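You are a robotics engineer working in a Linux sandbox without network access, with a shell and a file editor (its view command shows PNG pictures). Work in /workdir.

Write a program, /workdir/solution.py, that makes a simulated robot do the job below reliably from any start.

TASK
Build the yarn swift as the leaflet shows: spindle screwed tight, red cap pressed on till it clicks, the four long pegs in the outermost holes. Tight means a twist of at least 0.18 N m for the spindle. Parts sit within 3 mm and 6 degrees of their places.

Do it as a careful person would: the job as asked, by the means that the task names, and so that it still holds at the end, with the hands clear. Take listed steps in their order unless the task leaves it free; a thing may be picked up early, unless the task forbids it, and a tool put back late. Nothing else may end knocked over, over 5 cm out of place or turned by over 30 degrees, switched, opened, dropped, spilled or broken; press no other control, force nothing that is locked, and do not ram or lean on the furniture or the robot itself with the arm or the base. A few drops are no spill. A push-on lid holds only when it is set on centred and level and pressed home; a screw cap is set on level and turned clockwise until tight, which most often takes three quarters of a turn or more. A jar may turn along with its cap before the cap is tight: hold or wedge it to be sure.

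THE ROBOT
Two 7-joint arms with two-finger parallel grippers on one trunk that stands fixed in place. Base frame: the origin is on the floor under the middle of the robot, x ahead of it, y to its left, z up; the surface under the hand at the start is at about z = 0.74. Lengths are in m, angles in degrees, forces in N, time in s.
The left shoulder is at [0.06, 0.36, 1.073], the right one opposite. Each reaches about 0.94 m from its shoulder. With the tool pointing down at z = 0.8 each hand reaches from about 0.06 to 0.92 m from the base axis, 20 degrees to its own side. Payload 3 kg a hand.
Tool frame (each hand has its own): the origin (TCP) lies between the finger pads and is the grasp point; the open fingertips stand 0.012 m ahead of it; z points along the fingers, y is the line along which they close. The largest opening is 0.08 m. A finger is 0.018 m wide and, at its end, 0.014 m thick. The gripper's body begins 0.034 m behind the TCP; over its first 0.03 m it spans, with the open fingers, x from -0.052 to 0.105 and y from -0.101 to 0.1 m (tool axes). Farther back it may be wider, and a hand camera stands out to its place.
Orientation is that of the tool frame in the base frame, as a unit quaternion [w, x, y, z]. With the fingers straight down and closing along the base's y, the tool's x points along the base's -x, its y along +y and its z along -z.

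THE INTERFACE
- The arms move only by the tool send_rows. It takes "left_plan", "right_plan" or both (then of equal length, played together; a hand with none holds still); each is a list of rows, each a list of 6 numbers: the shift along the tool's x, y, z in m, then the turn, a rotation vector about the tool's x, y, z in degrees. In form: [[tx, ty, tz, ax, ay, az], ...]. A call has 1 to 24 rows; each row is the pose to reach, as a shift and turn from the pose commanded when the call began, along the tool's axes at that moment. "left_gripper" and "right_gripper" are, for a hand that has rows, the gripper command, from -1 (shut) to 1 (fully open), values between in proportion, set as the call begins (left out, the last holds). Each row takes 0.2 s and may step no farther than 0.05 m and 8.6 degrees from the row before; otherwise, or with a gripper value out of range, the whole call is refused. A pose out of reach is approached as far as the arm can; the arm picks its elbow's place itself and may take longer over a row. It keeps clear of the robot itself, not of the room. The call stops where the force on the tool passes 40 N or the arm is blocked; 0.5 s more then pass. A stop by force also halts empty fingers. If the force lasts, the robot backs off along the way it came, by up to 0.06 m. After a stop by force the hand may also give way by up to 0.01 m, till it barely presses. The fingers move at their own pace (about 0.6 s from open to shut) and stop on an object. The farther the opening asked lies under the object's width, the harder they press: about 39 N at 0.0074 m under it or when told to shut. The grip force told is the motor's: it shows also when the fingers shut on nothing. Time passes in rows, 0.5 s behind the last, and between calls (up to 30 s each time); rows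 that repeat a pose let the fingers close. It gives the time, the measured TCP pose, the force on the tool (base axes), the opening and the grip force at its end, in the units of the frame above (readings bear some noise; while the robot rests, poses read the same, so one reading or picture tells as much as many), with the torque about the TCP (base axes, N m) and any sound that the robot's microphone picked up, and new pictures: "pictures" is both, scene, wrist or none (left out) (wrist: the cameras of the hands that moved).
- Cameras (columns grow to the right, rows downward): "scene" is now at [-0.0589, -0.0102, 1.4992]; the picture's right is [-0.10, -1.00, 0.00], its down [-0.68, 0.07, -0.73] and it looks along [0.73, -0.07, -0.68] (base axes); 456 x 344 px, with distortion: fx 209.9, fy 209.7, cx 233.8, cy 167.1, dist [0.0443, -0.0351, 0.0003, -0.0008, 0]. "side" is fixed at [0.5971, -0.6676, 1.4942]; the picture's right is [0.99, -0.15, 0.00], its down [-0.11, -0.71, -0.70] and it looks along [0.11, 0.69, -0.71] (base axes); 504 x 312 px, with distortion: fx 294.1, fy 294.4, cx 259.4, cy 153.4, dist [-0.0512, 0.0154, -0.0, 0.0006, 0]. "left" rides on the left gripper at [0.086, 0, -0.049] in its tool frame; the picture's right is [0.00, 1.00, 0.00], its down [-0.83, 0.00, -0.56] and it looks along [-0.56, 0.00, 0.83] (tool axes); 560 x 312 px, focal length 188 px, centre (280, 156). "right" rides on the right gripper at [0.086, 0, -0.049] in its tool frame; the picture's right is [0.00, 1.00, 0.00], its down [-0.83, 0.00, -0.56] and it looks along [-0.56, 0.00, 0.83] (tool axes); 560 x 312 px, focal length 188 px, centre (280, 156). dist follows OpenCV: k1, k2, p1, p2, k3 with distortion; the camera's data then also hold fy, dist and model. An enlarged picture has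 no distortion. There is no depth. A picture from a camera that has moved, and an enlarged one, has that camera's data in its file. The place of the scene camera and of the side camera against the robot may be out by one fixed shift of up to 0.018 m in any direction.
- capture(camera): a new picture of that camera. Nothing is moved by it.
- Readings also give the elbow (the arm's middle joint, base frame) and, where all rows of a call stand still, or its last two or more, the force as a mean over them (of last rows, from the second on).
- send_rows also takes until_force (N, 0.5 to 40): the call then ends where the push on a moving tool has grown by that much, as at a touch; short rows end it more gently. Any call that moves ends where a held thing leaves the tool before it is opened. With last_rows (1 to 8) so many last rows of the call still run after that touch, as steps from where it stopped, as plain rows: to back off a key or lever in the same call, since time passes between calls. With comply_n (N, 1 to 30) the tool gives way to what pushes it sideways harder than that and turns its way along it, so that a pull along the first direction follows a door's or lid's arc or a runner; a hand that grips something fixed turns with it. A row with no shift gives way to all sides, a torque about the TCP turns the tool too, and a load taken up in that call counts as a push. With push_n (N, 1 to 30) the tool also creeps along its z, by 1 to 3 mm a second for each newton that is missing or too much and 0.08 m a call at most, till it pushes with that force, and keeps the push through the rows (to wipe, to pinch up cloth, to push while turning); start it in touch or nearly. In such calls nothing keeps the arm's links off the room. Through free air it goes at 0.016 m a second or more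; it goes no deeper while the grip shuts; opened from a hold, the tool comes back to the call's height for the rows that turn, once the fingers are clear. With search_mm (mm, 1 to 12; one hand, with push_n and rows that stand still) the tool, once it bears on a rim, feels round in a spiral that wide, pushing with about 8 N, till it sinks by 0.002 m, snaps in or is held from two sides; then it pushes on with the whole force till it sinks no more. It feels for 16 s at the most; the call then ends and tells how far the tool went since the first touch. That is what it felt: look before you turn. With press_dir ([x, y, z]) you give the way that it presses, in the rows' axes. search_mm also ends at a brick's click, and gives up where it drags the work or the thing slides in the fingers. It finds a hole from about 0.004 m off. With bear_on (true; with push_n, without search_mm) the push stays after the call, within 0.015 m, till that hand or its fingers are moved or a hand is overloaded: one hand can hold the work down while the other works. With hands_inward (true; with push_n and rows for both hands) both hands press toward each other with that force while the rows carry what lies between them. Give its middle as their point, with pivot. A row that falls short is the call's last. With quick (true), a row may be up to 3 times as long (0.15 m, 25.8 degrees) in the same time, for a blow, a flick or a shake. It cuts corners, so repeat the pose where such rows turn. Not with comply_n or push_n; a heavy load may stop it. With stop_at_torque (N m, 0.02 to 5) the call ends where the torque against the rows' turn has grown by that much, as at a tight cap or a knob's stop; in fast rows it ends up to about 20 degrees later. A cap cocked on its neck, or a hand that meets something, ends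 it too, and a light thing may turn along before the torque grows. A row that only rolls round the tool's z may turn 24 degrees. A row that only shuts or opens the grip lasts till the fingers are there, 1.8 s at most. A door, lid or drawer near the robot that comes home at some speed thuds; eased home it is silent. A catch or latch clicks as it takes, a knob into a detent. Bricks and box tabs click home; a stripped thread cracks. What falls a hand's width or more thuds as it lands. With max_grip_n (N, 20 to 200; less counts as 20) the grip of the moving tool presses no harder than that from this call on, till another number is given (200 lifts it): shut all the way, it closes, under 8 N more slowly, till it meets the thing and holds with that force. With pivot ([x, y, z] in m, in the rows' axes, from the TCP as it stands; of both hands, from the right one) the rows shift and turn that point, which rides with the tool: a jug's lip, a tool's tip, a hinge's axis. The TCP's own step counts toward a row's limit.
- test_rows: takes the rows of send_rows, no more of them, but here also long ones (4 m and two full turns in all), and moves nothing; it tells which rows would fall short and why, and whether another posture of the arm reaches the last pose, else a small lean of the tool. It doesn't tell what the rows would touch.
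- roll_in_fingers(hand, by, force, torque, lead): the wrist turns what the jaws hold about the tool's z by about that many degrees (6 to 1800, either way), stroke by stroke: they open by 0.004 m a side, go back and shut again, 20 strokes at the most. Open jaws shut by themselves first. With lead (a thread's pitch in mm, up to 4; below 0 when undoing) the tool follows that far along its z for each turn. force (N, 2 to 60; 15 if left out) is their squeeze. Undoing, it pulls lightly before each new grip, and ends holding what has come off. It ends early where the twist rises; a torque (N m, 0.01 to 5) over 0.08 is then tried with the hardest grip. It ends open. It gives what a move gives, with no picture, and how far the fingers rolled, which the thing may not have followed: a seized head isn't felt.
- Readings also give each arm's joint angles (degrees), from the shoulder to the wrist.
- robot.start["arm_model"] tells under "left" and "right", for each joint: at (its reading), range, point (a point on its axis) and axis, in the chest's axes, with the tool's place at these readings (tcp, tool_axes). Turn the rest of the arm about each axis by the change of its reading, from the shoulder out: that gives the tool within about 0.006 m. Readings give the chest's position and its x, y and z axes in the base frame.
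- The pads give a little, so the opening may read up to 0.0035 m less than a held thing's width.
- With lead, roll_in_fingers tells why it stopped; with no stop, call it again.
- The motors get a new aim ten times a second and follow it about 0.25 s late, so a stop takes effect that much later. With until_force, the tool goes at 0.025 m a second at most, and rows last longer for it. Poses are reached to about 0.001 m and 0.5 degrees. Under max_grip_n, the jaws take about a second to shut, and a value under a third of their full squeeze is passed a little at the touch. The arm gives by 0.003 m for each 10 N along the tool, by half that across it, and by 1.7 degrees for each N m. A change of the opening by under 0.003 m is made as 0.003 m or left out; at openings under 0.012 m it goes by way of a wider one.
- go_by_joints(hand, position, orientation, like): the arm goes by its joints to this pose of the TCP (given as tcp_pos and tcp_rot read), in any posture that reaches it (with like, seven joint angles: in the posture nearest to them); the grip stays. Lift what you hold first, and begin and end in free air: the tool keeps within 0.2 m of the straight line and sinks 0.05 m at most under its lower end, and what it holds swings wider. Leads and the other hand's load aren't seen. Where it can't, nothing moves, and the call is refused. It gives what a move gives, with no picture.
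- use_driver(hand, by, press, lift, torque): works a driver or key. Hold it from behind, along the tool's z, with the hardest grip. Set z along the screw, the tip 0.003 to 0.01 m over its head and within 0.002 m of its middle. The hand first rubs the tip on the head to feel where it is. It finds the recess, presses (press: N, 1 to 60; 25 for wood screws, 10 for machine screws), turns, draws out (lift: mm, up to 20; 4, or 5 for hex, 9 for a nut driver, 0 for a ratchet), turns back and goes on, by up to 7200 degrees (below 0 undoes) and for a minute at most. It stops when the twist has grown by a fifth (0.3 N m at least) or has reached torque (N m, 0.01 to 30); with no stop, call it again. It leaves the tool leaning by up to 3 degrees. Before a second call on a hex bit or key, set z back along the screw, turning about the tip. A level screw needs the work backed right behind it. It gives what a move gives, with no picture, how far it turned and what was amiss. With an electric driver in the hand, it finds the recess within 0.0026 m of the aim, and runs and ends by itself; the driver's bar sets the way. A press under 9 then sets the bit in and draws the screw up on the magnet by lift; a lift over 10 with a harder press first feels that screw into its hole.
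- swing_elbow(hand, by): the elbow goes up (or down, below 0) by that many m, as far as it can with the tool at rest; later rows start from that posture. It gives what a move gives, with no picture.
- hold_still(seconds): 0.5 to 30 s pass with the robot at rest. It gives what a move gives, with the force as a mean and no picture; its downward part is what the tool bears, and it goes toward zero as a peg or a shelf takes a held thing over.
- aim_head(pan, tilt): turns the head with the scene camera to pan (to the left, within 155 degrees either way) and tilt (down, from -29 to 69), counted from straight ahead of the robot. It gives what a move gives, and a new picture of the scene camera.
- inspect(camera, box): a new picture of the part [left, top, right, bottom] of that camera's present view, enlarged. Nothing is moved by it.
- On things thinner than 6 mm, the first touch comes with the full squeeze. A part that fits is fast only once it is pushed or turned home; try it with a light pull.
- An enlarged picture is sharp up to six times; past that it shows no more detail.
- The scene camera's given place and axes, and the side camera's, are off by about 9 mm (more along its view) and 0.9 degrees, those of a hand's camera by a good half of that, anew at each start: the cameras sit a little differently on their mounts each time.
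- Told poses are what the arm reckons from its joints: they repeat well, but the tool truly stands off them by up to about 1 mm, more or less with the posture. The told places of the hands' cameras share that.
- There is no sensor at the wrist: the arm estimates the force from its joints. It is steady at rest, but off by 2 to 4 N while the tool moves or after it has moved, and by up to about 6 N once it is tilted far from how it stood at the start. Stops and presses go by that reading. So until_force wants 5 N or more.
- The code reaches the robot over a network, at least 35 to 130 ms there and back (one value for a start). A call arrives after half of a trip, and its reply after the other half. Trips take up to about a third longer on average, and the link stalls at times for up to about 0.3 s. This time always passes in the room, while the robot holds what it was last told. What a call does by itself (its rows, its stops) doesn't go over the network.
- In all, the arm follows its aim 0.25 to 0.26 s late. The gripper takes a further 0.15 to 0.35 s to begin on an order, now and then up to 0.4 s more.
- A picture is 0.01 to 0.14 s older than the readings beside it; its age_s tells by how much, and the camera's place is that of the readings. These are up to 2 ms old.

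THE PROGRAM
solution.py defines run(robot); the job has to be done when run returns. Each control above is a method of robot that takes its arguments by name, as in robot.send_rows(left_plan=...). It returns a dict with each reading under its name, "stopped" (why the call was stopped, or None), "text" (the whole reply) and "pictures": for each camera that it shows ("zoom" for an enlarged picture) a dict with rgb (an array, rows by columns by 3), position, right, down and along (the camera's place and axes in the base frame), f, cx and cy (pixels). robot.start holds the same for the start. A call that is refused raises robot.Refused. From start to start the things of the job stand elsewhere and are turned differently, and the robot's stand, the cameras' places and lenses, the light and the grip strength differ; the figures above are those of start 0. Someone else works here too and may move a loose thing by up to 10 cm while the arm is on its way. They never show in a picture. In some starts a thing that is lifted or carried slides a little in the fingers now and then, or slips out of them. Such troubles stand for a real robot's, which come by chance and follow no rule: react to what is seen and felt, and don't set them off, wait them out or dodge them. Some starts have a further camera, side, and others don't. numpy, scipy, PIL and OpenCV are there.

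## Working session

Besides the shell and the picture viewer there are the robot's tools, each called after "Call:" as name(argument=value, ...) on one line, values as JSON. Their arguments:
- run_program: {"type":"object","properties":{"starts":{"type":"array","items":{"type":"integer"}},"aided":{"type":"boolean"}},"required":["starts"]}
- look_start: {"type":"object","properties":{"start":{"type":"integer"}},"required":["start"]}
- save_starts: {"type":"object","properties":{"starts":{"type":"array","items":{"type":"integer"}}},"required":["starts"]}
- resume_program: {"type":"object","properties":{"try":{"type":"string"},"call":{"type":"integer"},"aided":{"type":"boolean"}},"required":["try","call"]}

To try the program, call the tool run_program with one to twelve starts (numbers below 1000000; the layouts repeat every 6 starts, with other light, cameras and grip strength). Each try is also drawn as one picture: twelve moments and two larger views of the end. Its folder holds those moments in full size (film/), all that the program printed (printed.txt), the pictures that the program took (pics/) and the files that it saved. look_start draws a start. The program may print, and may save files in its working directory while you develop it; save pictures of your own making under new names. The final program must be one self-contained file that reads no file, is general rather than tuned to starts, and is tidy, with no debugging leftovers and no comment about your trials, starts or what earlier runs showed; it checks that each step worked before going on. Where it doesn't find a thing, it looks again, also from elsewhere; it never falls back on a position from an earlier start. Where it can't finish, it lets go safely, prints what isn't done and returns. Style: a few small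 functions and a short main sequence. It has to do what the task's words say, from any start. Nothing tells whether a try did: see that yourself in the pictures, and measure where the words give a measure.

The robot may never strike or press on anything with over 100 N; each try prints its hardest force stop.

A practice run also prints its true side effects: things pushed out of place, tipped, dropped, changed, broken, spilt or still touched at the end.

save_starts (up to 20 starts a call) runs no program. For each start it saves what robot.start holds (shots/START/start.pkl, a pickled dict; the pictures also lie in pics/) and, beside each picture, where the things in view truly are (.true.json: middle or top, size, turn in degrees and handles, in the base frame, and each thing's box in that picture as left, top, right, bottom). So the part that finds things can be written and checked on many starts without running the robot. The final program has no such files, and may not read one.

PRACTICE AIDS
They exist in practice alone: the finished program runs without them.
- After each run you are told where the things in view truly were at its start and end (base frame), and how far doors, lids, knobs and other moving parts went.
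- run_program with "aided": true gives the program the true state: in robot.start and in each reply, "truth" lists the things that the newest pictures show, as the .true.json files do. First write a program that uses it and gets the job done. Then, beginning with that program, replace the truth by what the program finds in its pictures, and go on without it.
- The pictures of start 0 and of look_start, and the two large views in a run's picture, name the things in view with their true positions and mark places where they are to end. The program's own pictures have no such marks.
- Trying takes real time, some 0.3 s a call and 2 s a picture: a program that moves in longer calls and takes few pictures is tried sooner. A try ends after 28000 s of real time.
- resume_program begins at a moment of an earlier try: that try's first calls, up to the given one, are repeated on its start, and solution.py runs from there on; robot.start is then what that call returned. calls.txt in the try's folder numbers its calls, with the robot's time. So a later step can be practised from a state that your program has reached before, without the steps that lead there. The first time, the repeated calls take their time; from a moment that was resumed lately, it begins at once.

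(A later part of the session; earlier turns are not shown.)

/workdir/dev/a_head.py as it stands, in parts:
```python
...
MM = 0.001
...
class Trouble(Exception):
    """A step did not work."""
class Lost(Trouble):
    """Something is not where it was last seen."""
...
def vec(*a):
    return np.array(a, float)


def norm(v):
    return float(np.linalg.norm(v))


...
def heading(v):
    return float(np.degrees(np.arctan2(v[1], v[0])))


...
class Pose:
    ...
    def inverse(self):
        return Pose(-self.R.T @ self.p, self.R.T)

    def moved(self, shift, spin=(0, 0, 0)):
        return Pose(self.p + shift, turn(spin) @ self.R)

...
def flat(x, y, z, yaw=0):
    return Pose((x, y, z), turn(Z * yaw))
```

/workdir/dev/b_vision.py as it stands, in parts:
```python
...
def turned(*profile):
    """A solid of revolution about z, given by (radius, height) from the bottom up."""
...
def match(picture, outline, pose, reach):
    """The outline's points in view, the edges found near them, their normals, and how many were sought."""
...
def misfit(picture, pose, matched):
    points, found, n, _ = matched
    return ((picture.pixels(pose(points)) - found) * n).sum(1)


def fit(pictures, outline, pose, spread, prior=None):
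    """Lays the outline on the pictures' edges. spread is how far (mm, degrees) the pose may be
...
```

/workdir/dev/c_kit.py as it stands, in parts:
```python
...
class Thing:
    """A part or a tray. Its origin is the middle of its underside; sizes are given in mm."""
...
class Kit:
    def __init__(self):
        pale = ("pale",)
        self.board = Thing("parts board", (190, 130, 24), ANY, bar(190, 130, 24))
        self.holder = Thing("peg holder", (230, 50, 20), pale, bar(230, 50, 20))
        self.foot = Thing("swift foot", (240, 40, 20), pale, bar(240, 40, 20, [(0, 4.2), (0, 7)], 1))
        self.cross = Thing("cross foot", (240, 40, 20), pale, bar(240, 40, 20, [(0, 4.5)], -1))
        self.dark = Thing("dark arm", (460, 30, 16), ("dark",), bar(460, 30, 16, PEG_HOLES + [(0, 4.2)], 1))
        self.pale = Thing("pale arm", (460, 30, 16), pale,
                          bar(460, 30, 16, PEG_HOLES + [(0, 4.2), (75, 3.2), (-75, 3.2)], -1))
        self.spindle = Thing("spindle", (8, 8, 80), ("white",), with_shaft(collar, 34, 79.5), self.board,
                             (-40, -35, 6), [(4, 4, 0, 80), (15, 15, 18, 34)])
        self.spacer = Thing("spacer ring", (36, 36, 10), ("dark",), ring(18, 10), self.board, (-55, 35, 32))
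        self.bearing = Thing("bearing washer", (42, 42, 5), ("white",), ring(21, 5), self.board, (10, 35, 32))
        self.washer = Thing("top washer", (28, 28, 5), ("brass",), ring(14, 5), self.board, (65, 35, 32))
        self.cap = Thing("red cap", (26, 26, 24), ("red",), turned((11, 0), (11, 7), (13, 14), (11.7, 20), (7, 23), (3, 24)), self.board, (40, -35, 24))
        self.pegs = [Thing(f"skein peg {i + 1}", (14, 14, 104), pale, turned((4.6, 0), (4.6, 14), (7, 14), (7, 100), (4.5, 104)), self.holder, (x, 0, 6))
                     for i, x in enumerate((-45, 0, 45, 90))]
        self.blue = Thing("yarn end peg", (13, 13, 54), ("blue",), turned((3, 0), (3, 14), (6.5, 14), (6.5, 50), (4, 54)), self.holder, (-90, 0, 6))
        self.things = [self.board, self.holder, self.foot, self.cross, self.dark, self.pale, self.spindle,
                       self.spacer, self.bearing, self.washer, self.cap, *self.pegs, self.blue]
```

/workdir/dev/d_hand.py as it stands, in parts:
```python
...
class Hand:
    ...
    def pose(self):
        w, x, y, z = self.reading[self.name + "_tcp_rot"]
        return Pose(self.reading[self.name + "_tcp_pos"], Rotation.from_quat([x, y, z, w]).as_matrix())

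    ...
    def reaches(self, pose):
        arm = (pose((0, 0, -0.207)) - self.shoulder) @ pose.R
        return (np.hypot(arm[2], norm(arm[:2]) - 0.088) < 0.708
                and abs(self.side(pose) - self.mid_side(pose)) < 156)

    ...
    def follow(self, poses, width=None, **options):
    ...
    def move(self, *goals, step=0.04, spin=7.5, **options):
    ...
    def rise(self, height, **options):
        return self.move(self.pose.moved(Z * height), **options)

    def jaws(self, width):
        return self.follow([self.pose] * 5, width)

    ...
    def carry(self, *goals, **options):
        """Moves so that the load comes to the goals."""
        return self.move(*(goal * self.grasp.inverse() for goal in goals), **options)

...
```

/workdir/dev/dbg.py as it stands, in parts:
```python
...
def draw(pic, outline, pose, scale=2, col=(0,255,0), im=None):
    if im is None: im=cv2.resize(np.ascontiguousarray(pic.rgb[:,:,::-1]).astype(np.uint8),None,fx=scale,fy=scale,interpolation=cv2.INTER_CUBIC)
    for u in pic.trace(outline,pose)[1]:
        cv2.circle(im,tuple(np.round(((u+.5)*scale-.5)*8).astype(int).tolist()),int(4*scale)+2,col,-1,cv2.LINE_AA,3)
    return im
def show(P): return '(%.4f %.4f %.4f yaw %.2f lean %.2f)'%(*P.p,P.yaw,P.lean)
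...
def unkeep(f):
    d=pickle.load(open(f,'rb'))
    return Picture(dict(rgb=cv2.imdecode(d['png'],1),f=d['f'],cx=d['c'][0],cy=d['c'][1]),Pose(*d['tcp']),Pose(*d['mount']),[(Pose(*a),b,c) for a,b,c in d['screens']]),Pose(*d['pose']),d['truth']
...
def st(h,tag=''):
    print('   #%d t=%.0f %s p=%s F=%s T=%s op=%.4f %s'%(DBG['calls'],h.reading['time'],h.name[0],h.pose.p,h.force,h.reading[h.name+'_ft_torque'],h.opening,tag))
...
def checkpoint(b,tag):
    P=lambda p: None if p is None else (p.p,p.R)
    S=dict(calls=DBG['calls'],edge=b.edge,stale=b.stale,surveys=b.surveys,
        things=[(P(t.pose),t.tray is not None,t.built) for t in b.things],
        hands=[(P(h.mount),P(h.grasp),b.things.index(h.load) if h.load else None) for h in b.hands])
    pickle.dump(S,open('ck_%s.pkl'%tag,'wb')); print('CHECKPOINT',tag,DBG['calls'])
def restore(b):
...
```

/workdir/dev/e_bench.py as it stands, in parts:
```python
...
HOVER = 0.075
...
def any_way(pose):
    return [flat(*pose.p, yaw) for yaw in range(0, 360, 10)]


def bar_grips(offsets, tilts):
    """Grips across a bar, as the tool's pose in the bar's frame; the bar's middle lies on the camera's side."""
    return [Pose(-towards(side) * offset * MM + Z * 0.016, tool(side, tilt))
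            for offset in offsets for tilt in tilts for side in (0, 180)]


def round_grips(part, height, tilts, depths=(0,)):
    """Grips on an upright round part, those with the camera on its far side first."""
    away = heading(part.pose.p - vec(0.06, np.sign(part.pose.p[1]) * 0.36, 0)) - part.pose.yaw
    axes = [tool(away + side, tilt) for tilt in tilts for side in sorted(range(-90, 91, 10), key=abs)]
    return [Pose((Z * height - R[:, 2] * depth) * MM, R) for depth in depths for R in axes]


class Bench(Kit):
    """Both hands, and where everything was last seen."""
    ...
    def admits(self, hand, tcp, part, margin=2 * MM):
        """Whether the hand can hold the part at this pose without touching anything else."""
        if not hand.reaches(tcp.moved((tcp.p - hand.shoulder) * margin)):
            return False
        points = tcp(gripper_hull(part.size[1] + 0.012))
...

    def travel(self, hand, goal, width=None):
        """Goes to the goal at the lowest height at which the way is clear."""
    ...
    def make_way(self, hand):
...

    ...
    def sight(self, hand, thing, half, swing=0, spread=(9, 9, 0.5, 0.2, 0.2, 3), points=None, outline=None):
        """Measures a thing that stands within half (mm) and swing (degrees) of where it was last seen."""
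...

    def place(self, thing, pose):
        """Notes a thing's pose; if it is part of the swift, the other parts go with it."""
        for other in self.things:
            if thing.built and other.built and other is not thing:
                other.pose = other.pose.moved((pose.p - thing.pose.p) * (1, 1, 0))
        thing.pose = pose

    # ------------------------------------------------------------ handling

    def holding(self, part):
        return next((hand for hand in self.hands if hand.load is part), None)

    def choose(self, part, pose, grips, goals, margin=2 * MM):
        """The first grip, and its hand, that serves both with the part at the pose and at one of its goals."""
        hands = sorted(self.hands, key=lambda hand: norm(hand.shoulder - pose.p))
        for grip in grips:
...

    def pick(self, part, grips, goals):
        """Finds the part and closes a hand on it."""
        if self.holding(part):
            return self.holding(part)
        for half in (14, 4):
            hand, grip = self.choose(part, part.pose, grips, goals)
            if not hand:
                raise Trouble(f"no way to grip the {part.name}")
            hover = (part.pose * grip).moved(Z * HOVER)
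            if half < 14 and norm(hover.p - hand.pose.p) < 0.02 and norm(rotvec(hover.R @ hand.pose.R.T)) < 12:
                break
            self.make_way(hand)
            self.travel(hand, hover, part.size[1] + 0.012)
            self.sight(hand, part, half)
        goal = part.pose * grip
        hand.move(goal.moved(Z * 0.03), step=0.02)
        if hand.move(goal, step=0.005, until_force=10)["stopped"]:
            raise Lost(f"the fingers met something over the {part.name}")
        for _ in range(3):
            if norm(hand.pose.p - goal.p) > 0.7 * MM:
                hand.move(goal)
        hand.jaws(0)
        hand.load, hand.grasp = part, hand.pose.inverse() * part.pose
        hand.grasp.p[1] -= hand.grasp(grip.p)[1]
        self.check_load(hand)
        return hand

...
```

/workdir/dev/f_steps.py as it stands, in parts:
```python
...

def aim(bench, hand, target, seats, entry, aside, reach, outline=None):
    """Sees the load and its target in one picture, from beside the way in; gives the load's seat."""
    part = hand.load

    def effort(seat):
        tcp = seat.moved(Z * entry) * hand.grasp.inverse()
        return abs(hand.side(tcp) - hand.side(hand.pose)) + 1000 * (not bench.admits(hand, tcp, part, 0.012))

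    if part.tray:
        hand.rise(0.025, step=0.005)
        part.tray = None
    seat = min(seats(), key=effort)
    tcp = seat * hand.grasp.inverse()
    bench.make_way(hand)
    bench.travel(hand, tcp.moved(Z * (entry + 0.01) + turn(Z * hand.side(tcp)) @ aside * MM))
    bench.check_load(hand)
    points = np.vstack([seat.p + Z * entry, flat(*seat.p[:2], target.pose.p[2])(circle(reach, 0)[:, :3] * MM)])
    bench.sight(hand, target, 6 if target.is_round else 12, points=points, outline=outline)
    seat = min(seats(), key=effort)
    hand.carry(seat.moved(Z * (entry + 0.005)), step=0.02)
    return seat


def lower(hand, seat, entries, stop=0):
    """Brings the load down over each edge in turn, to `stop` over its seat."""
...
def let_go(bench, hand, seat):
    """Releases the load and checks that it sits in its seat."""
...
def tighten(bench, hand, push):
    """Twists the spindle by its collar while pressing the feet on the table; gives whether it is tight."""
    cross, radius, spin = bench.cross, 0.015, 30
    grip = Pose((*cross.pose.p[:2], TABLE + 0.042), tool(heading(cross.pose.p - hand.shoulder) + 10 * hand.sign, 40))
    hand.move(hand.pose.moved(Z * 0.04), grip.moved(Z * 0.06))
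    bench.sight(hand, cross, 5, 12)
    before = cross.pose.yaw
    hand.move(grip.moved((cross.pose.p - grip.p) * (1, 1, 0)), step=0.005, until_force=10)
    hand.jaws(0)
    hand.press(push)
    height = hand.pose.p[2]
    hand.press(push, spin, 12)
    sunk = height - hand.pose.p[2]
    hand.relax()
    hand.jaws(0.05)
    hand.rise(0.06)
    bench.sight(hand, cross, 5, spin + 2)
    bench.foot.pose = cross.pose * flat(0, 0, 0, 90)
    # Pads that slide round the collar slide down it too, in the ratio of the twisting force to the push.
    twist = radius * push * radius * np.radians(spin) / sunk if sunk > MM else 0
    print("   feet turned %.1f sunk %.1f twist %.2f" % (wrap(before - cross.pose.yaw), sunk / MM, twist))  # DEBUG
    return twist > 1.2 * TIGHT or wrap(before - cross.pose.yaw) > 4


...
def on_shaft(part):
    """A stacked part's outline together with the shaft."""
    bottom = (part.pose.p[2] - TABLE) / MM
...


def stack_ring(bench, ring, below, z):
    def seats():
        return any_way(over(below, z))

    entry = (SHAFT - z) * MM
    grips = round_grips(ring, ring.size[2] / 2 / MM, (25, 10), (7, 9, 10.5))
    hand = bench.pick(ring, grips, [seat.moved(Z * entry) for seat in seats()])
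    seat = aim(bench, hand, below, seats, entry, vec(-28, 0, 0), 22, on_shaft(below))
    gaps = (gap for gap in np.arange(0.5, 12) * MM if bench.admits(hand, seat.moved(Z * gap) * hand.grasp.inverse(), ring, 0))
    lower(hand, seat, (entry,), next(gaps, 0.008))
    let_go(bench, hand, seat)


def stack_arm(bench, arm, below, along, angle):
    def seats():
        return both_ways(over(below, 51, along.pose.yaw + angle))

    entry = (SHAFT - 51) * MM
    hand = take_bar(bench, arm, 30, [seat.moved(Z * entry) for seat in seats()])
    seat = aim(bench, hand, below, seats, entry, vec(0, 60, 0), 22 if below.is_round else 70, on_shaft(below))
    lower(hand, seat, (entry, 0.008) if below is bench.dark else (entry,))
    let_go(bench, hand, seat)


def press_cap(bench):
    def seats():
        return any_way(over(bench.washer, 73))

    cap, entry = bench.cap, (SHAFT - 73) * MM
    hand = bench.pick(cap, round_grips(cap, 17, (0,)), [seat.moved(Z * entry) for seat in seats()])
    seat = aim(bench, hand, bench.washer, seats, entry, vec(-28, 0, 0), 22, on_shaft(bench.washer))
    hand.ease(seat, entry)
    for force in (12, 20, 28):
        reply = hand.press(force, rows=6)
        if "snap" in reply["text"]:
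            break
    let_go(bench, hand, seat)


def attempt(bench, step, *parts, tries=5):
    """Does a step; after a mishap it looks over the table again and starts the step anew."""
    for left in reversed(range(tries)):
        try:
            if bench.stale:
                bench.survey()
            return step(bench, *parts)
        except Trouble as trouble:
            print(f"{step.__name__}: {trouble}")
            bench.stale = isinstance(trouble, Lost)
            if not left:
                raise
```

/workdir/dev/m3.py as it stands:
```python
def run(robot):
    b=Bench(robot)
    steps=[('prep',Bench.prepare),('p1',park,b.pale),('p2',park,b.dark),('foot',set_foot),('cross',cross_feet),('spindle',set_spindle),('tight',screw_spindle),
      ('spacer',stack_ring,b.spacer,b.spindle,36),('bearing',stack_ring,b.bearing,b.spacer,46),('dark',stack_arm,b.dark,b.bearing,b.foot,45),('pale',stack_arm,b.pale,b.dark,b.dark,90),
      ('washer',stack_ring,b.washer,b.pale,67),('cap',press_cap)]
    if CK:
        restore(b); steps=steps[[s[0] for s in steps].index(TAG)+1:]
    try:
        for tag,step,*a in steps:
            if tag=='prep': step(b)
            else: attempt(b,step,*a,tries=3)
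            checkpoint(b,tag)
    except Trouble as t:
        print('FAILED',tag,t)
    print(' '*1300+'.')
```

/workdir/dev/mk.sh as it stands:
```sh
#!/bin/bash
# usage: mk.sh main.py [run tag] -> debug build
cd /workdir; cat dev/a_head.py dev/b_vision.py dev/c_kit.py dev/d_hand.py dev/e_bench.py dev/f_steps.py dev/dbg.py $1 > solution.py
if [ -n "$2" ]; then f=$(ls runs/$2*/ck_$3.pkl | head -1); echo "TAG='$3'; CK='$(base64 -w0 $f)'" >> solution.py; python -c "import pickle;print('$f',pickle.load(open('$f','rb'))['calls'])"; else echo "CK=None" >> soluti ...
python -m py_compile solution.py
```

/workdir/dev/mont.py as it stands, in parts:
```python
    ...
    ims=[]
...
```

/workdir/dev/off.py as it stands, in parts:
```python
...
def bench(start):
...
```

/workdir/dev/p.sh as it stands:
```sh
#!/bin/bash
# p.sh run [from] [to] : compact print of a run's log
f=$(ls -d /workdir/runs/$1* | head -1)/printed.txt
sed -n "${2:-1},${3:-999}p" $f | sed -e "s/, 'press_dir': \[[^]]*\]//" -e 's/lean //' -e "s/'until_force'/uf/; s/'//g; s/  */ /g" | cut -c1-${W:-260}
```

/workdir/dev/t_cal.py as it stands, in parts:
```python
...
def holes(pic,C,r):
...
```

View /workdir/pics/a.png

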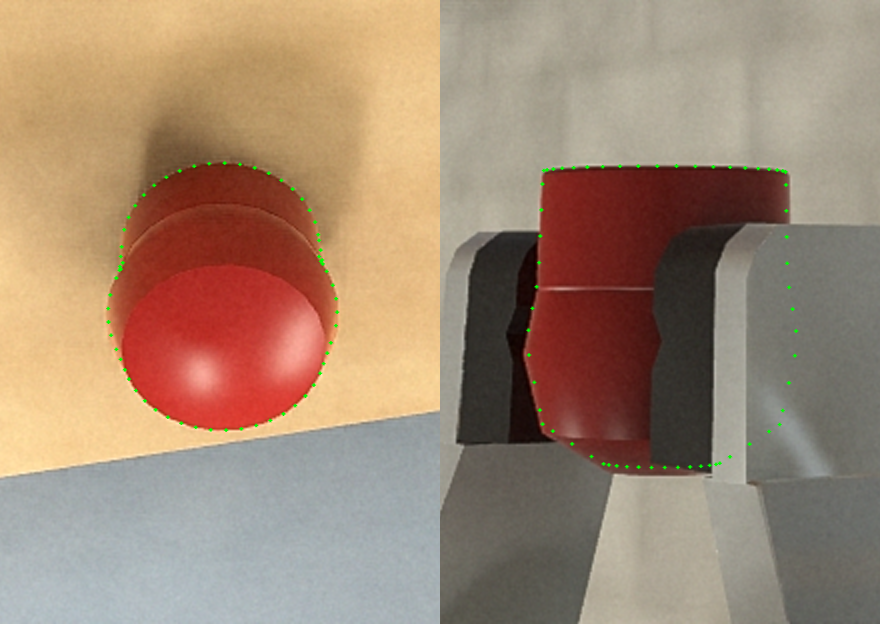

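```bash
cd /workdir; python - <<'E'
p='dev/c_kit.py'; s=open(p).read()
s=s.replace('turned((11, 0), (11, 7), (13, 14), (11.7, 20), (7, 23), (3, 24))','turned((12, 0), (12, 9.5), (12.9, 15), (11, 21), (5.5, 24))')
s=s.replace('turned((4.6, 0), (4.6, 14), (7, 14), (7, 100), (4.5, 104))','turned((3, 0), (4.5, 1.5), (4.5, 14), (7, 14), (7, 100), (4.5, 104))')
s=s.replace('turned((3, 0), (3, 14), (6.5, 14), (6.5, 50), (4, 54))','turned((2, 0), (3, 1), (3, 14), (6.5, 14), (6.5, 50), (4, 54))')
open(p,'w').write(s)

p='dev/e_bench.py'; s=open(p).read()
a=s.index('    def place(self'); b=s.index('    # ------------------------------------------------------------ handling')
s=s[:a]+'''    def place(self, thing, pose):
        """Notes a thing's pose; if it is part of the swift, the other parts go with it."""
        before, after = (flat(*p.p[:2], 0, p.yaw) for p in (thing.pose, pose))
        group = next((g for g in (self.rotor, [self.foot, self.cross]) if thing in g and not thing.is_round), [])
        for other in self.things:
            if thing.built and other.built:
                other.pose = after * before.inverse() * other.pose if other in group else other.pose.moved(after.p - before.p)
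        thing.pose = pose

'''+s[b:]
a=s.index('        goal = part.pose * grip\n'); b=s.index('        hand.load, hand.grasp = part')
s=s[:a]+'''        self.close_on(hand, part, grip)
'''+s[b:]
s=s.replace('''    def pick(self, part''','''    def close_on(self, hand, part, grip):
        goal = part.pose * grip
        hand.move(goal.moved(Z * 0.03), step=0.02)
        if hand.move(goal, step=0.005, until_force=10)["stopped"]:
            raise Lost(f"the fingers met something over the {part.name}")
        for _ in range(3):
            if norm(hand.pose.p - goal.p) > 0.7 * MM:
                hand.move(goal)
        hand.jaws(0)

    def pick(self, part''')
open(p,'w').write(s)

p='dev/c_kit.py'; s=open(p).read()
s=s.replace('''        self.things = [''','''        self.rotor = [self.dark, self.pale, *self.pegs, self.blue]
        self.things = [''')
open(p,'w').write(s)

p='dev/f_steps.py'; s=open(p).read()
s=s.replace("round_grips(cap, 17, (0,))","round_grips(cap, 15, (0,))")
s=s.replace("    bench.foot.pose = cross.pose * flat(0, 0, 0, 90)\n","")
s=s.replace('''def attempt(''','''def spin(bench, angle):
    """Turns the arms on the spindle."""
    def arc(arm, grip):
        return [arm.pose.moved(0, Z * a) * grip for a in np.linspace(0, angle, 2 + int(abs(angle) / 4))]

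    ways = [(hand, arm, grip) for grip in bar_grips((100,), (0, 15, -15)) for arm in (bench.dark, bench.pale)
            for hand in reversed(bench.hands)
            if bench.admits(hand, arm.pose * grip, arm) and all(hand.reaches(p.moved(p.p / 50)) for p in arc(arm, grip))]
    if not ways:
        raise Trouble("no way to turn the arms")
    hand, arm, grip = ways[0]
    bench.make_way(hand)
    bench.travel(hand, (arm.pose * grip).moved(Z * HOVER), 0.042)
    bench.sight(hand, arm, 4, 8)
    bench.close_on(hand, arm, grip)
    hand.follow(arc(arm, arm.pose.inverse() * hand.pose), until_force=12)
    bench.place(arm, flat(*arm.pose.p, (hand.pose * grip.inverse()).yaw))
    hand.jaws(0.042)
    hand.rise(HOVER, step=0.02)
    bench.sight(hand, arm, 4, 5)


def socket(arm, radius):
    """The stretch of an arm round one of its holes."""
    def outline(eye):
        edges = arm.outline(eye + X * radius) - vec(radius, 0, 0, 0, 0, 0)
        return edges[np.abs(edges[:, 0]) < 50]

    hole = Thing(f"hole in the {arm.name}", (40, 30, 16), arm.colours, outline)
    hole.pose = arm.pose * Pose(X * radius * MM)
    return hole


def set_peg(bench, peg, holes):
    """Stands the peg in the nearest of the holes that is still free."""
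    def seats():
        return any_way(flat(*hole.pose((0, 0, 2 * MM))))

    taken = [other.pose.p for other in bench.rotor if other.is_round and other.built]
    free = [h for h in holes if all(norm(socket(*h).pose.p - p) > 0.03 for p in taken)]
    place = min(free, key=lambda h: norm(socket(*h).pose.p - bench.hands[1].shoulder))
    hole, grips = socket(*place), round_grips(peg, peg.size[2] / MM - 16, (0, 15, 30))
    if not bench.holding(peg) and not bench.choose(peg, peg.pose, grips, [s.moved(Z * 0.03) for s in seats()], 4 * MM)[0]:
        spin(bench, -90 if heading(hole.pose.p - bench.dark.pose.p) < -30 else 90)
        hole = socket(*place)
    hand = bench.pick(peg, grips, [s.moved(Z * 0.03) for s in seats()])
    seat = aim(bench, hand, hole, seats, 0.014, vec(-25, 0, 0), 30, spread=(9, 9, 3, 1, 1, 3))
    lower(hand, seat, (0.014,), MM)
    bench.sight(hand, hole, 6, spread=(9, 9, 9, 1, 1, 3))
    if hole.pose.p[2] < hand.load.pose.p[2] - 8 * MM:
        hand.rise(0.025, step=4 * MM)
        raise Trouble(f"the {peg.name} missed its hole")
    let_go(bench, hand, seat)


def attempt(''')
s=s.replace("def aim(bench, hand, target, seats, entry, aside, reach, outline=None):","def aim(bench, hand, target, seats, entry, aside, reach, **look):")
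s=s.replace("points=points, outline=outline)","points=points, **look)")
s=s.replace("22, on_shaft(below))","22, outline=on_shaft(below))").replace("else 70, on_shaft(below))","else 70, outline=on_shaft(below))").replace("22, on_shaft(bench.washer))","22, outline=on_shaft(bench.washer))")
open(p,'w').write(s)
p='dev/m3.py'; s=open(p).read()
s=s.replace("('cap',press_cap)]","('cap',press_cap)]+[('peg%d'%i,set_peg,p,[(a,r) for a in (b.dark,b.pale) for r in (210,-210)]) for i,p in enumerate(b.pegs)]+[('blue',set_peg,b.blue,[(b.pale,75),(b.pale,-75)])]")
open(p,'w').write(s)
E
dev/mk.sh dev/m3.py 036_start2 washer
```

```text
runs/036_start2/ck_washer.pkl 339
```

Call:
resume_program(try="runs/036_start2", call=339, aided=true)

```text
start 2: the program ran to its end; ended at 722 s after 78 calls; force stops 0; side effects: swift peg1 is still touched; picture: runs/038_start2/film.png
truly, at the start (base frame, m): swift foot middle [0.833, -0.005, 0.75], turned -64.0 degrees; cross foot middle [0.805, 0.184, 0.75], turned 7.0 degrees; spacer ring middle [0.837, -0.251, 0.777], turned -79.0 degrees; bearing washer middle [0.849, -0.314, 0.774], turned -79.0 degrees; top washer middle [0.86, -0.368, 0.774], turned -79.0 degrees; dark swift arm middle [0.666, -0.098, 0.748], turned -86.0 degrees; pale swift arm middle [0.592, -0.12, 0.748], turned -92.0 degrees; skein peg middle [0.767, 0.305, 0.798], turned -56.0 degrees; skein peg middle [0.804, 0.33, 0.798], turned -56.0 degrees; skein peg middle [0.842, 0.355, 0.798], turned -56.0 degrees; skein peg middle [0.879, 0.38, 0.798], turned -56.0 degrees; yarn end peg middle [0.729, 0.28, 0.773], turned -56.0 degrees; spindle middle [0.771, -0.278, 0.786], turned -79.0 degrees; spindle cap middle [0.786, -0.357,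 0.776], turned -79.0 degrees; parts board middle [0.813, -0.311, 0.758], turned -79.0 degrees
truly, at the end (base frame, m): swift foot middle [0.685, -0.024, 0.75], turned -114.0 degrees; cross foot middle [0.685, -0.024, 0.75], turned -24.0 degrees; spacer ring middle [0.685, -0.025, 0.781], turned -79.0 degrees; top washer middle [0.685, -0.024, 0.809], turned -83.0 degrees; dark swift arm middle [0.685, -0.024, 0.799], turned -68.0 degrees; pale swift arm middle [0.685, -0.024, 0.799], turned 22.0 degrees; skein peg middle [0.609, 0.172, 0.871], turned -54.0 degrees; skein peg middle [0.804, 0.33, 0.798], turned -56.0 degrees; skein peg middle [0.842, 0.355, 0.798], turned -56.0 degrees; skein peg middle [0.879, 0.38, 0.798], turned -56.0 degrees; yarn end peg middle [0.729, 0.28, 0.773], turned -56.0 degrees; spindle middle [0.685, -0.024, 0.782], turned -109.0 degrees; spindle cap middle [0.685, -0.024, 0.825], turned -80.0 degrees; peg holder middle [0.804, 0.33, 0.75], turned -56.0 degrees; parts board middle [0.813, -0.311, 0.758], turned -79.0 degrees
yaw -56.0 tilt 0
  fit 7 held skein peg 1 q=0.72 (0.7672 0.3055 0.7462 yaw 37.05 lean 0.80) true [0.767, 0.305] bot 0.746 yaw -57.0 tilt 0
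  fit 8 held skein peg 1 q=0.79 (0.5841 0.1725 0.8165 yaw 39.69 lean 1.24) true [0.584, 0.172] bot 0.817 yaw -54.0 tilt 1
  fit 9 hole in the dark arm q=0.79 (0.6095 0.1716 0.7902 yaw 110.71 lean 0.93) 
   eased 6
  fit 10 hole in the dark arm q=0.87 (0.6103 0.1727 0.7829 yaw 109.52 lean 0.45) 
set_peg: the skein peg 1 missed its hole
  fit 11 held skein peg 1 q=0.79 (0.5841 0.1732 0.8170 yaw 39.79 lean 0.91) true [0.585, 0.172] bot 0.817 yaw -54.0 tilt 3
  fit 12 hole in the dark arm q=0.73 (0.6090 0.1719 0.7904 yaw 111.00 lean 0.72) 
   eased 5
  fit 13 hole in the dark arm q=0.84 (0.6101 0.1726 0.7833 yaw 109.66 lean 0.38) 
set_peg: the skein peg 1 missed its hole
  fit 14 held skein peg 1 q=0.82 (0.5839 0.1725 0.8161 yaw 39.69 lean 0.10) true [0.585, 0.173] bot 0.816 yaw -54.0 tilt 2
  fit 15 hole in the dark arm q=0.75 (0.6084 0.1713 0.7904 yaw 111.08 lean 0.79) 
   eased 6
  fit 16 hole in the dark arm q=0.84 (0.6095 0.1725 0.7835 yaw 109.88 lean 0.35) 
set_peg: the skein peg 1 missed its hole
FAILED peg0 the skein peg 1 missed its hole
                                                                                                                                                                                                                                                                                                                                                                                                                                                                                                                                                                                                                                                                                                                                                                                                                                                                                                                                                                                                                                                                                                                                                                                                                                                                                                                                                    .
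```

```bash
cd /workdir; dev/p.sh 038 1 14 | cut -c1-200; python dev/mont.py pics/a.png 2 runs/038_start2/fit0{05,08,09,10}.jpg
```

```text
 fit 1 red cap q=0.91 (0.7855 -0.3571 0.7630 yaw -79.16 0.14) true [0.786, -0.357] bot 0.764 yaw -79.0 tilt 0
 fit 2 held red cap q=0.98 (0.7845 -0.3575 0.7634 yaw -79.18 1.93) true [0.786, -0.357] bot 0.764 yaw -79.0 tilt 0
 fit 3 held red cap q=0.98 (0.6567 -0.0225 0.8308 yaw -79.88 1.14) true [0.658, -0.022] bot 0.831 yaw -80.0 tilt 2
 fit 4 top washer q=0.83 (0.6849 -0.0232 0.8063 yaw -79.29 0.08) true [0.685, -0.023] bot 0.807 yaw -84.0 tilt 0
 eased 8
 #361 t=654 r p=[ 0.6851 -0.0239 0.8264] F=[-9.3 -2.6 12.6] T=[0.24, -0.19, 0.14] op=0.0241 {push_n: 12} [heard: snap]
 fit 5 red cap q=0.96 (0.6849 -0.0245 0.8124 yaw -80.00 0.18) true [0.685, -0.024] bot 0.813 yaw -80.0 tilt 0
CHECKPOINT cap 365
 fit 6 skein peg 1 q=0.84 (0.7672 0.3059 0.7457 yaw 37.05 0.21) true [0.767, 0.305] bot 0.746 yaw -56.0 tilt 0
 fit 7 held skein peg 1 q=0.72 (0.7672 0.3055 0.7462 yaw 37.05 0.80) true [0.767, 0.305] bot 0.746 yaw -57.0 tilt 0
 fit 8 held skein peg 1 q=0.79 (0.5841 0.1725 0.8165 yaw 39.69 1.24) true [0.584, 0.172] bot 0.817 yaw -54.0 tilt 1
 fit 9 hole in the dark arm q=0.79 (0.6095 0.1716 0.7902 yaw 110.71 0.93) 
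 eased 6
 fit 10 hole in the dark arm q=0.87 (0.6103 0.1727 0.7829 yaw 109.52 0.45) 
```

View /workdir/pics/a.png

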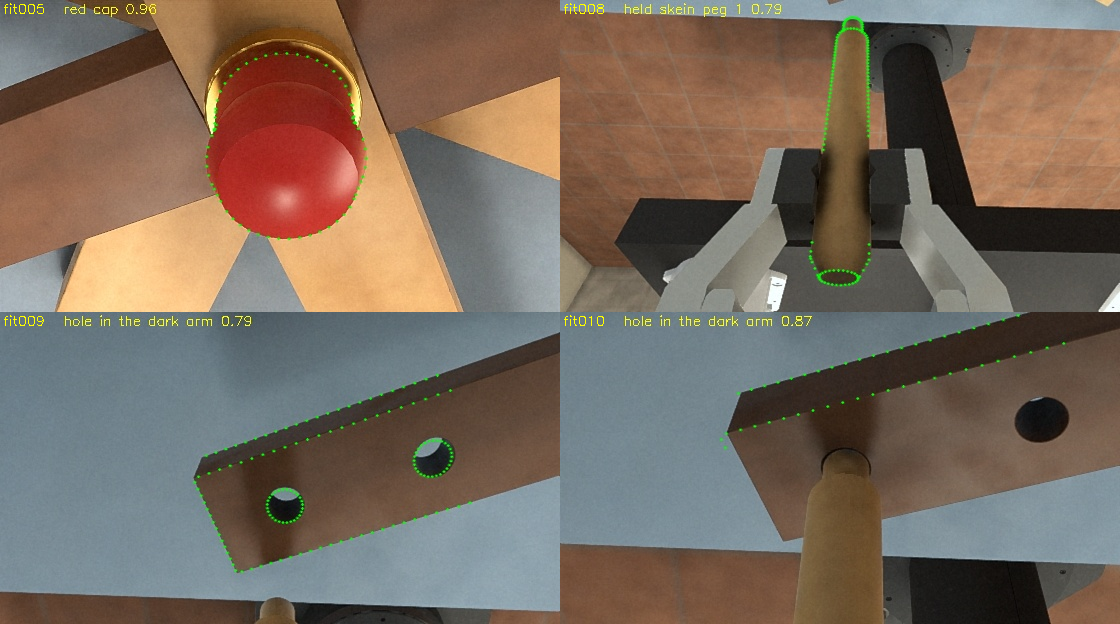

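```bash
cd /workdir; cat > dev/m4.py <<'E'
def run(robot):
    b=bench=Bench(robot); restore(b)
    peg=b.pegs[0]; hole=socket(b.dark,210 if b.dark.pose.R[1,0]>0 else -210)
    def seats(): return any_way(flat(*hole.pose((0, 0, 2 * MM))))
    grips=round_grips(peg, 88, (0,))
    hand = bench.pick(peg, grips, [s.moved(Z * 0.03) for s in seats()])
    seat = aim(bench, hand, hole, seats, 0.014, vec(-25, 0, 0), 30, spread=(9, 9, 3, 1, 1, 3))
    checkpoint(b,'aimed')
    b.dark.pose=None
    for z in (13,10,7,4,1):
        hand.carry(seat.moved(Z*z*MM),step=2*MM); st(hand,z)
        bench.sight(hand, hole, 4, spread=(9, 9, 9, 1, 1, 3))
    hand.load=None; hand.jaws(0.026); st(hand)
    peg.pose=seat
    bench.sight(hand, peg, 4, spread=(9, 9, 9, 3, 3, 3))
    hand.rise(HOVER)
    bench.sight(hand, peg, 4, spread=(9, 9, 9, 3, 3, 3))
    print(' '*1300+'.')
E
dev/mk.sh dev/m4.py 038 cap
```

```text
runs/038_start2/ck_cap.pkl 365
```

Call:
resume_program(try="runs/038_start2", call=365, aided=true)

```text
start 2: the program crashed; ended at 689 s after 24 calls; force stops 0; side effects: none; picture: runs/039_start2/film.png
truly, at the start (base frame, m): swift foot middle [0.833, -0.005, 0.75], turned -64.0 degrees; cross foot middle [0.805, 0.184, 0.75], turned 7.0 degrees; spacer ring middle [0.837, -0.251, 0.777], turned -79.0 degrees; bearing washer middle [0.849, -0.314, 0.774], turned -79.0 degrees; top washer middle [0.86, -0.368, 0.774], turned -79.0 degrees; dark swift arm middle [0.666, -0.098, 0.748], turned -86.0 degrees; pale swift arm middle [0.592, -0.12, 0.748], turned -92.0 degrees; skein peg middle [0.767, 0.305, 0.798], turned -56.0 degrees; skein peg middle [0.804, 0.33, 0.798], turned -56.0 degrees; skein peg middle [0.842, 0.355, 0.798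], turned -56.0 degrees; skein peg middle [0.879, 0.38, 0.798], turned -56.0 degrees; yarn end peg middle [0.729, 0.28, 0.773], turned -56.0 degrees; spindle middle [0.771, -0.278, 0.786], turned -79.0 degrees; spindle cap middle [0.786, -0.357, 0.776], turned -79.0 degrees; parts board middle [0.813, -0.311, 0.758], turned -79.0 degrees
truly, at the end (base frame, m): swift foot middle [0.685, -0.024, 0.75], turned -114.0 degrees; cross foot middle [0.685, -0.024, 0.75], turned -24.0 degrees; spacer ring middle [0.685, -0.025, 0.781], turned -79.0 degrees; top washer middle [0.685, -0.024, 0.809], turned -84.0 degrees; dark swift arm middle [0.685, -0.025, 0.799], turned -69.0 degrees; pale swift arm middle [0.685, -0.024, 0.799], turned 21.0 degrees; skein peg middle [0.612, 0.169, 0.856], turned -61.0 degrees; skein peg middle [0.804, 0.33, 0.798], turned -56.0 degrees; skein peg middle [0.842, 0.355, 0.798], turned -56.0 degrees; skein peg middle [0.879, 0.38, 0.798], turned -56.0 degrees; yarn end peg middle [0.729, 0.28, 0.773], turned -56.0 degrees; spindle middle [0.685, -0.024, 0.782], turned -109.0 degrees; spindle cap middle [0.685, -0.024, 0.825], turned -80.0 degrees; peg holder middle [0.804, 0.33, 0.75], turned -56.0 degrees; parts board middle [0.813, -0.311, 0.758], turned -79.0 degrees
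  fit 1 skein peg 1 q=0.86 (0.7671 0.3060 0.7457 yaw 32.85 lean 0.32) true [0.767, 0.305] bot 0.746 yaw -56.0 tilt 0
  fit 2 held skein peg 1 q=0.84 (0.7676 0.3058 0.7452 yaw 32.86 lean 2.25) true [0.767, 0.305] bot 0.746 yaw -57.0 tilt 0
  fit 3 held skein peg 1 q=0.80 (0.5841 0.1775 0.8155 yaw 30.10 lean 0.30) true [0.585, 0.177] bot 0.816 yaw -60.0 tilt 2
  fit 4 hole in the dark arm q=0.76 (0.6095 0.1717 0.7902 yaw 110.81 lean 0.83) 
CHECKPOINT aimed 377
   #378 t=682 l p=[0.6118 0.1714 0.8942] F=[-1.8  1.2  1.3] T=[-0.16, -0.25, 0.08] op=0.0140 13
  fit 5 hole in the dark arm q=0.84 (0.6093 0.1718 0.7903 yaw 110.92 lean 0.67) 
   #380 t=683 l p=[0.6119 0.1712 0.8907] F=[-1.4  2.1  0.5] T=[0.01, -0.11, 0.07] op=0.0136 10
  fit 6 hole in the dark arm q=0.80 (0.6100 0.1715 0.7892 yaw 110.23 lean 0.97) 
   #382 t=684 l p=[0.6119 0.1719 0.8876] F=[-1.5  0.4  1.5] T=[0.19, -0.05, 0.15] op=0.0136 7
  fit 7 hole in the dark arm q=0.82 (0.6102 0.1717 0.7860 yaw 110.00 lean 0.64) 
   #384 t=686 l p=[0.6114 0.1714 0.8851] F=[-1.9  2.1  2.4] T=[0.14, -0.01, 0.04] op=0.0136 4
  fit 8 hole in the dark arm q=0.81 (0.6095 0.1712 0.7835 yaw 110.18 lean 0.88) 
   #386 t=687 l p=[0.6113 0.1719 0.8831] F=[-0.4  2.9  4.4] T=[-0.03, 0.08, 0.19] op=0.0136 1
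  fit 9 hole in the dark arm q=0.83 (0.6103 0.1714 0.7815 yaw 110.01 lean 1.56) 
   #388 t=689 l p=[0.6114 0.1707 0.8816] F=[-1.2  1.4  0.9] T=[0.02, 0.01, 0.05] op=0.0259 
  fit 10 skein peg 1 q=0.49 (0.6073 0.1716 0.7917 yaw 29.99 lean 2.03) true [0.612, 0.169] bot 0.804 yaw -61.0 tilt 5
Traceback (most recent call last):
  File "solution.py", line 1219, in run
    bench.sight(hand, peg, 4, spread=(9, 9, 9, 3, 3, 3))
    ~~~~~~~~~~~^^^^^^^^^^^^^^^^^^^^^^^^^^^^^^^^^^^^^^^^^
  File "solution.py", line 759, in sight
    raise Lost(f"the {thing.name} is not seen where it should be")
<run_path>.Lost: the skein peg 1 is not seen where it should be
```

```bash
cd /workdir; dev/p.sh 039 | cut -c1-150 | head -24
```

```text
 fit 1 skein peg 1 q=0.86 (0.7671 0.3060 0.7457 yaw 32.85 0.32) true [0.767, 0.305] bot 0.746 yaw -56.0 tilt 0
 fit 2 held skein peg 1 q=0.84 (0.7676 0.3058 0.7452 yaw 32.86 2.25) true [0.767, 0.305] bot 0.746 yaw -57.0 tilt 0
 fit 3 held skein peg 1 q=0.80 (0.5841 0.1775 0.8155 yaw 30.10 0.30) true [0.585, 0.177] bot 0.816 yaw -60.0 tilt 2
 fit 4 hole in the dark arm q=0.76 (0.6095 0.1717 0.7902 yaw 110.81 0.83) 
CHECKPOINT aimed 377
 #378 t=682 l p=[0.6118 0.1714 0.8942] F=[-1.8 1.2 1.3] T=[-0.16, -0.25, 0.08] op=0.0140 13
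 fit 5 hole in the dark arm q=0.84 (0.6093 0.1718 0.7903 yaw 110.92 0.67) 
 #380 t=683 l p=[0.6119 0.1712 0.8907] F=[-1.4 2.1 0.5] T=[0.01, -0.11, 0.07] op=0.0136 10
 fit 6 hole in the dark arm q=0.80 (0.6100 0.1715 0.7892 yaw 110.23 0.97) 
 #382 t=684 l p=[0.6119 0.1719 0.8876] F=[-1.5 0.4 1.5] T=[0.19, -0.05, 0.15] op=0.0136 7
 fit 7 hole in the dark arm q=0.82 (0.6102 0.1717 0.7860 yaw 110.00 0.64) 
 #384 t=686 l p=[0.6114 0.1714 0.8851] F=[-1.9 2.1 2.4] T=[0.14, -0.01, 0.04] op=0.0136 4
 fit 8 hole in the dark arm q=0.81 (0.6095 0.1712 0.7835 yaw 110.18 0.88) 
 #386 t=687 l p=[0.6113 0.1719 0.8831] F=[-0.4 2.9 4.4] T=[-0.03, 0.08, 0.19] op=0.0136 1
 fit 9 hole in the dark arm q=0.83 (0.6103 0.1714 0.7815 yaw 110.01 1.56) 
 #388 t=689 l p=[0.6114 0.1707 0.8816] F=[-1.2 1.4 0.9] T=[0.02, 0.01, 0.05] op=0.0259 
 fit 10 skein peg 1 q=0.49 (0.6073 0.1716 0.7917 yaw 29.99 2.03) true [0.612, 0.169] bot 0.804 yaw -61.0 tilt 5
Traceback (most recent call last):
 File "solution.py", line 1219, in run
 bench.sight(hand, peg, 4, spread=(9, 9, 9, 3, 3, 3))
```

```bash
cd /workdir; ls runs/038_start2/*.pkl runs/037_start2/*.pkl | tr '\n' ' '; cat > dev/t_peg.py <<'E'
exec(open('/workdir/dev/off.py').read())
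A=unkeep('runs/038_start2/fit007.pkl'); B=unkeep('runs/037_start2/fit002.pkl'); C=unkeep('runs/037_start2/side_ske.pkl')
o=Kit().pegs[0].outline
ims=[]
for pic,pose,_ in (A,B):
    p,q=fit([pic],o,flat(*pose.p[:2],0.746),vec(9,9,.05,.02,.02,3)); print(show(p),q)
    ims.append(draw(pic,o,p,3)[:,660:1020])
    ims.append(cv2.resize(np.ascontiguousarray(pic.rgb[:,:,::-1]).astype(np.uint8),None,fx=3,fy=3,interpolation=cv2.INTER_CUBIC)[:,660:1020])
cv2.imwrite('pics/a.png',np.hstack(ims))
E
python dev/t_peg.py
```

```text
runs/037_start2/fit001.pkl runs/037_start2/fit002.pkl runs/037_start2/fit003.pkl runs/037_start2/side_red.pkl runs/037_start2/side_ske.pkl runs/037_start2/side_yar.pkl runs/038_start2/ck_cap.pkl runs/038_start2/fit007.pkl runs/038_start2/fit012.pkl (0.7668 0.3052 0.7460 yaw 0.00 lean 0.01) 0.627906976744186
(0.7673 0.3057 0.7460 yaw 0.36 lean 0.01) 0.8531468531468531
```

View /workdir/pics/a.png

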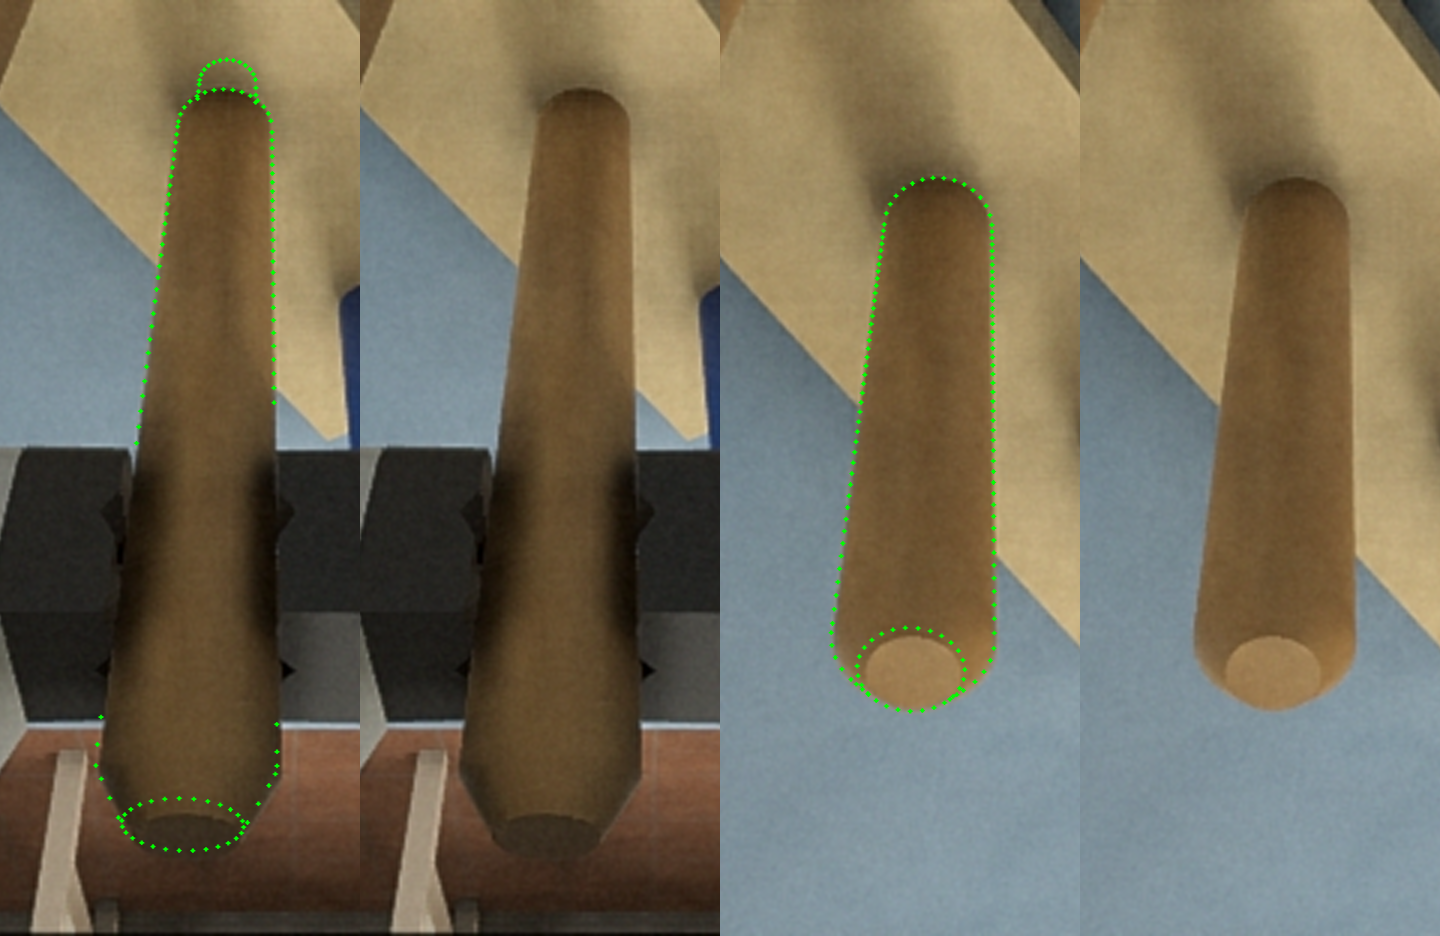

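```bash
cd /workdir; cat > dev/t_peg.py <<'E'
exec(open('/workdir/dev/off.py').read())
def opt(files,v,mk,steps):
    D=[unkeep(f) for f in files]
    def score(v):
        o=mk(v); r=[]
        for pic,pose,_ in D:
            p,q=fit([pic],o,flat(*pose.p[:2],0.746),vec(9,9,.05,.3,.3,3)); m=match(pic,o,p,3); e=np.abs(misfit(pic,p,m))
            r.append((round(np.exp(-e**2/0.5).sum()/m[3],3),round(q,2),show(p)))
        return r
    best=sum(x[0] for x in score(v))
    for step in (1,0.6,0.6,0.3,0.3,0.15):
        for i in range(len(v)):
            for s in (1,-1):
                w=list(v); w[i]+=s*step*steps[i]; sc=sum(x[0] for x in score(w))
                if sc>best: best,v=sc,w
    print(np.round(v,2),score(v))
opt(['runs/038_start2/fit007.pkl','runs/037_start2/fit002.pkl'],[7,100,3.9,104.5],lambda v:turned((v[0],14),(v[0],v[1]),(v[2],v[3])),[.15,1,.3,.5])
opt(['runs/037_start2/fit003.pkl'],[6.5,50,3.7,54],lambda v:turned((v[0],14),(v[0],v[1]),(v[2],v[3])),[.15,1,.3,.5])
pic,pose,_=unkeep('runs/037_start2/side_ske.pkl'); p2,pose2,_=unkeep('runs/037_start2/side_yar.pkl')
K=Kit(); a=fit([pic],K.pegs[0].outline,pose,vec(3,3,3,2,2,2))[0]; b=fit([p2],K.blue.outline,pose2,vec(3,3,3,2,2,2))[0]
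print(show(pose),show(a),show(pose2),show(b))
cv2.imwrite('pics/a.png',np.hstack([draw(pic,K.pegs[0].outline,a,4)[:500,940:1280],draw(p2,K.blue.outline,b,4)[:500,940:1280]]))
E
python dev/t_peg.py
```

```text
[  6.91 100.6    3.94 104.88] [(np.float64(0.865), np.float64(0.95), '(0.7670 0.3055 0.7460 yaw 0.00 lean 0.36)'), (np.float64(0.91), np.float64(0.97), '(0.7674 0.3060 0.7460 yaw 0.00 lean 0.32)')]
[ 6.48 51.    3.7  54.5 ] [(np.float64(0.77), np.float64(0.9), '(0.7298 0.2807 0.7460 yaw 0.00 lean 0.22)')]
(0.6188 0.0995 0.8832 yaw 37.37 lean 0.56) (0.6190 0.1009 0.8831 yaw 37.35 lean 1.88) (0.6189 0.0999 0.9279 yaw 39.44 lean 0.46) (0.6185 0.0995 0.9274 yaw 39.45 lean 0.23)
```

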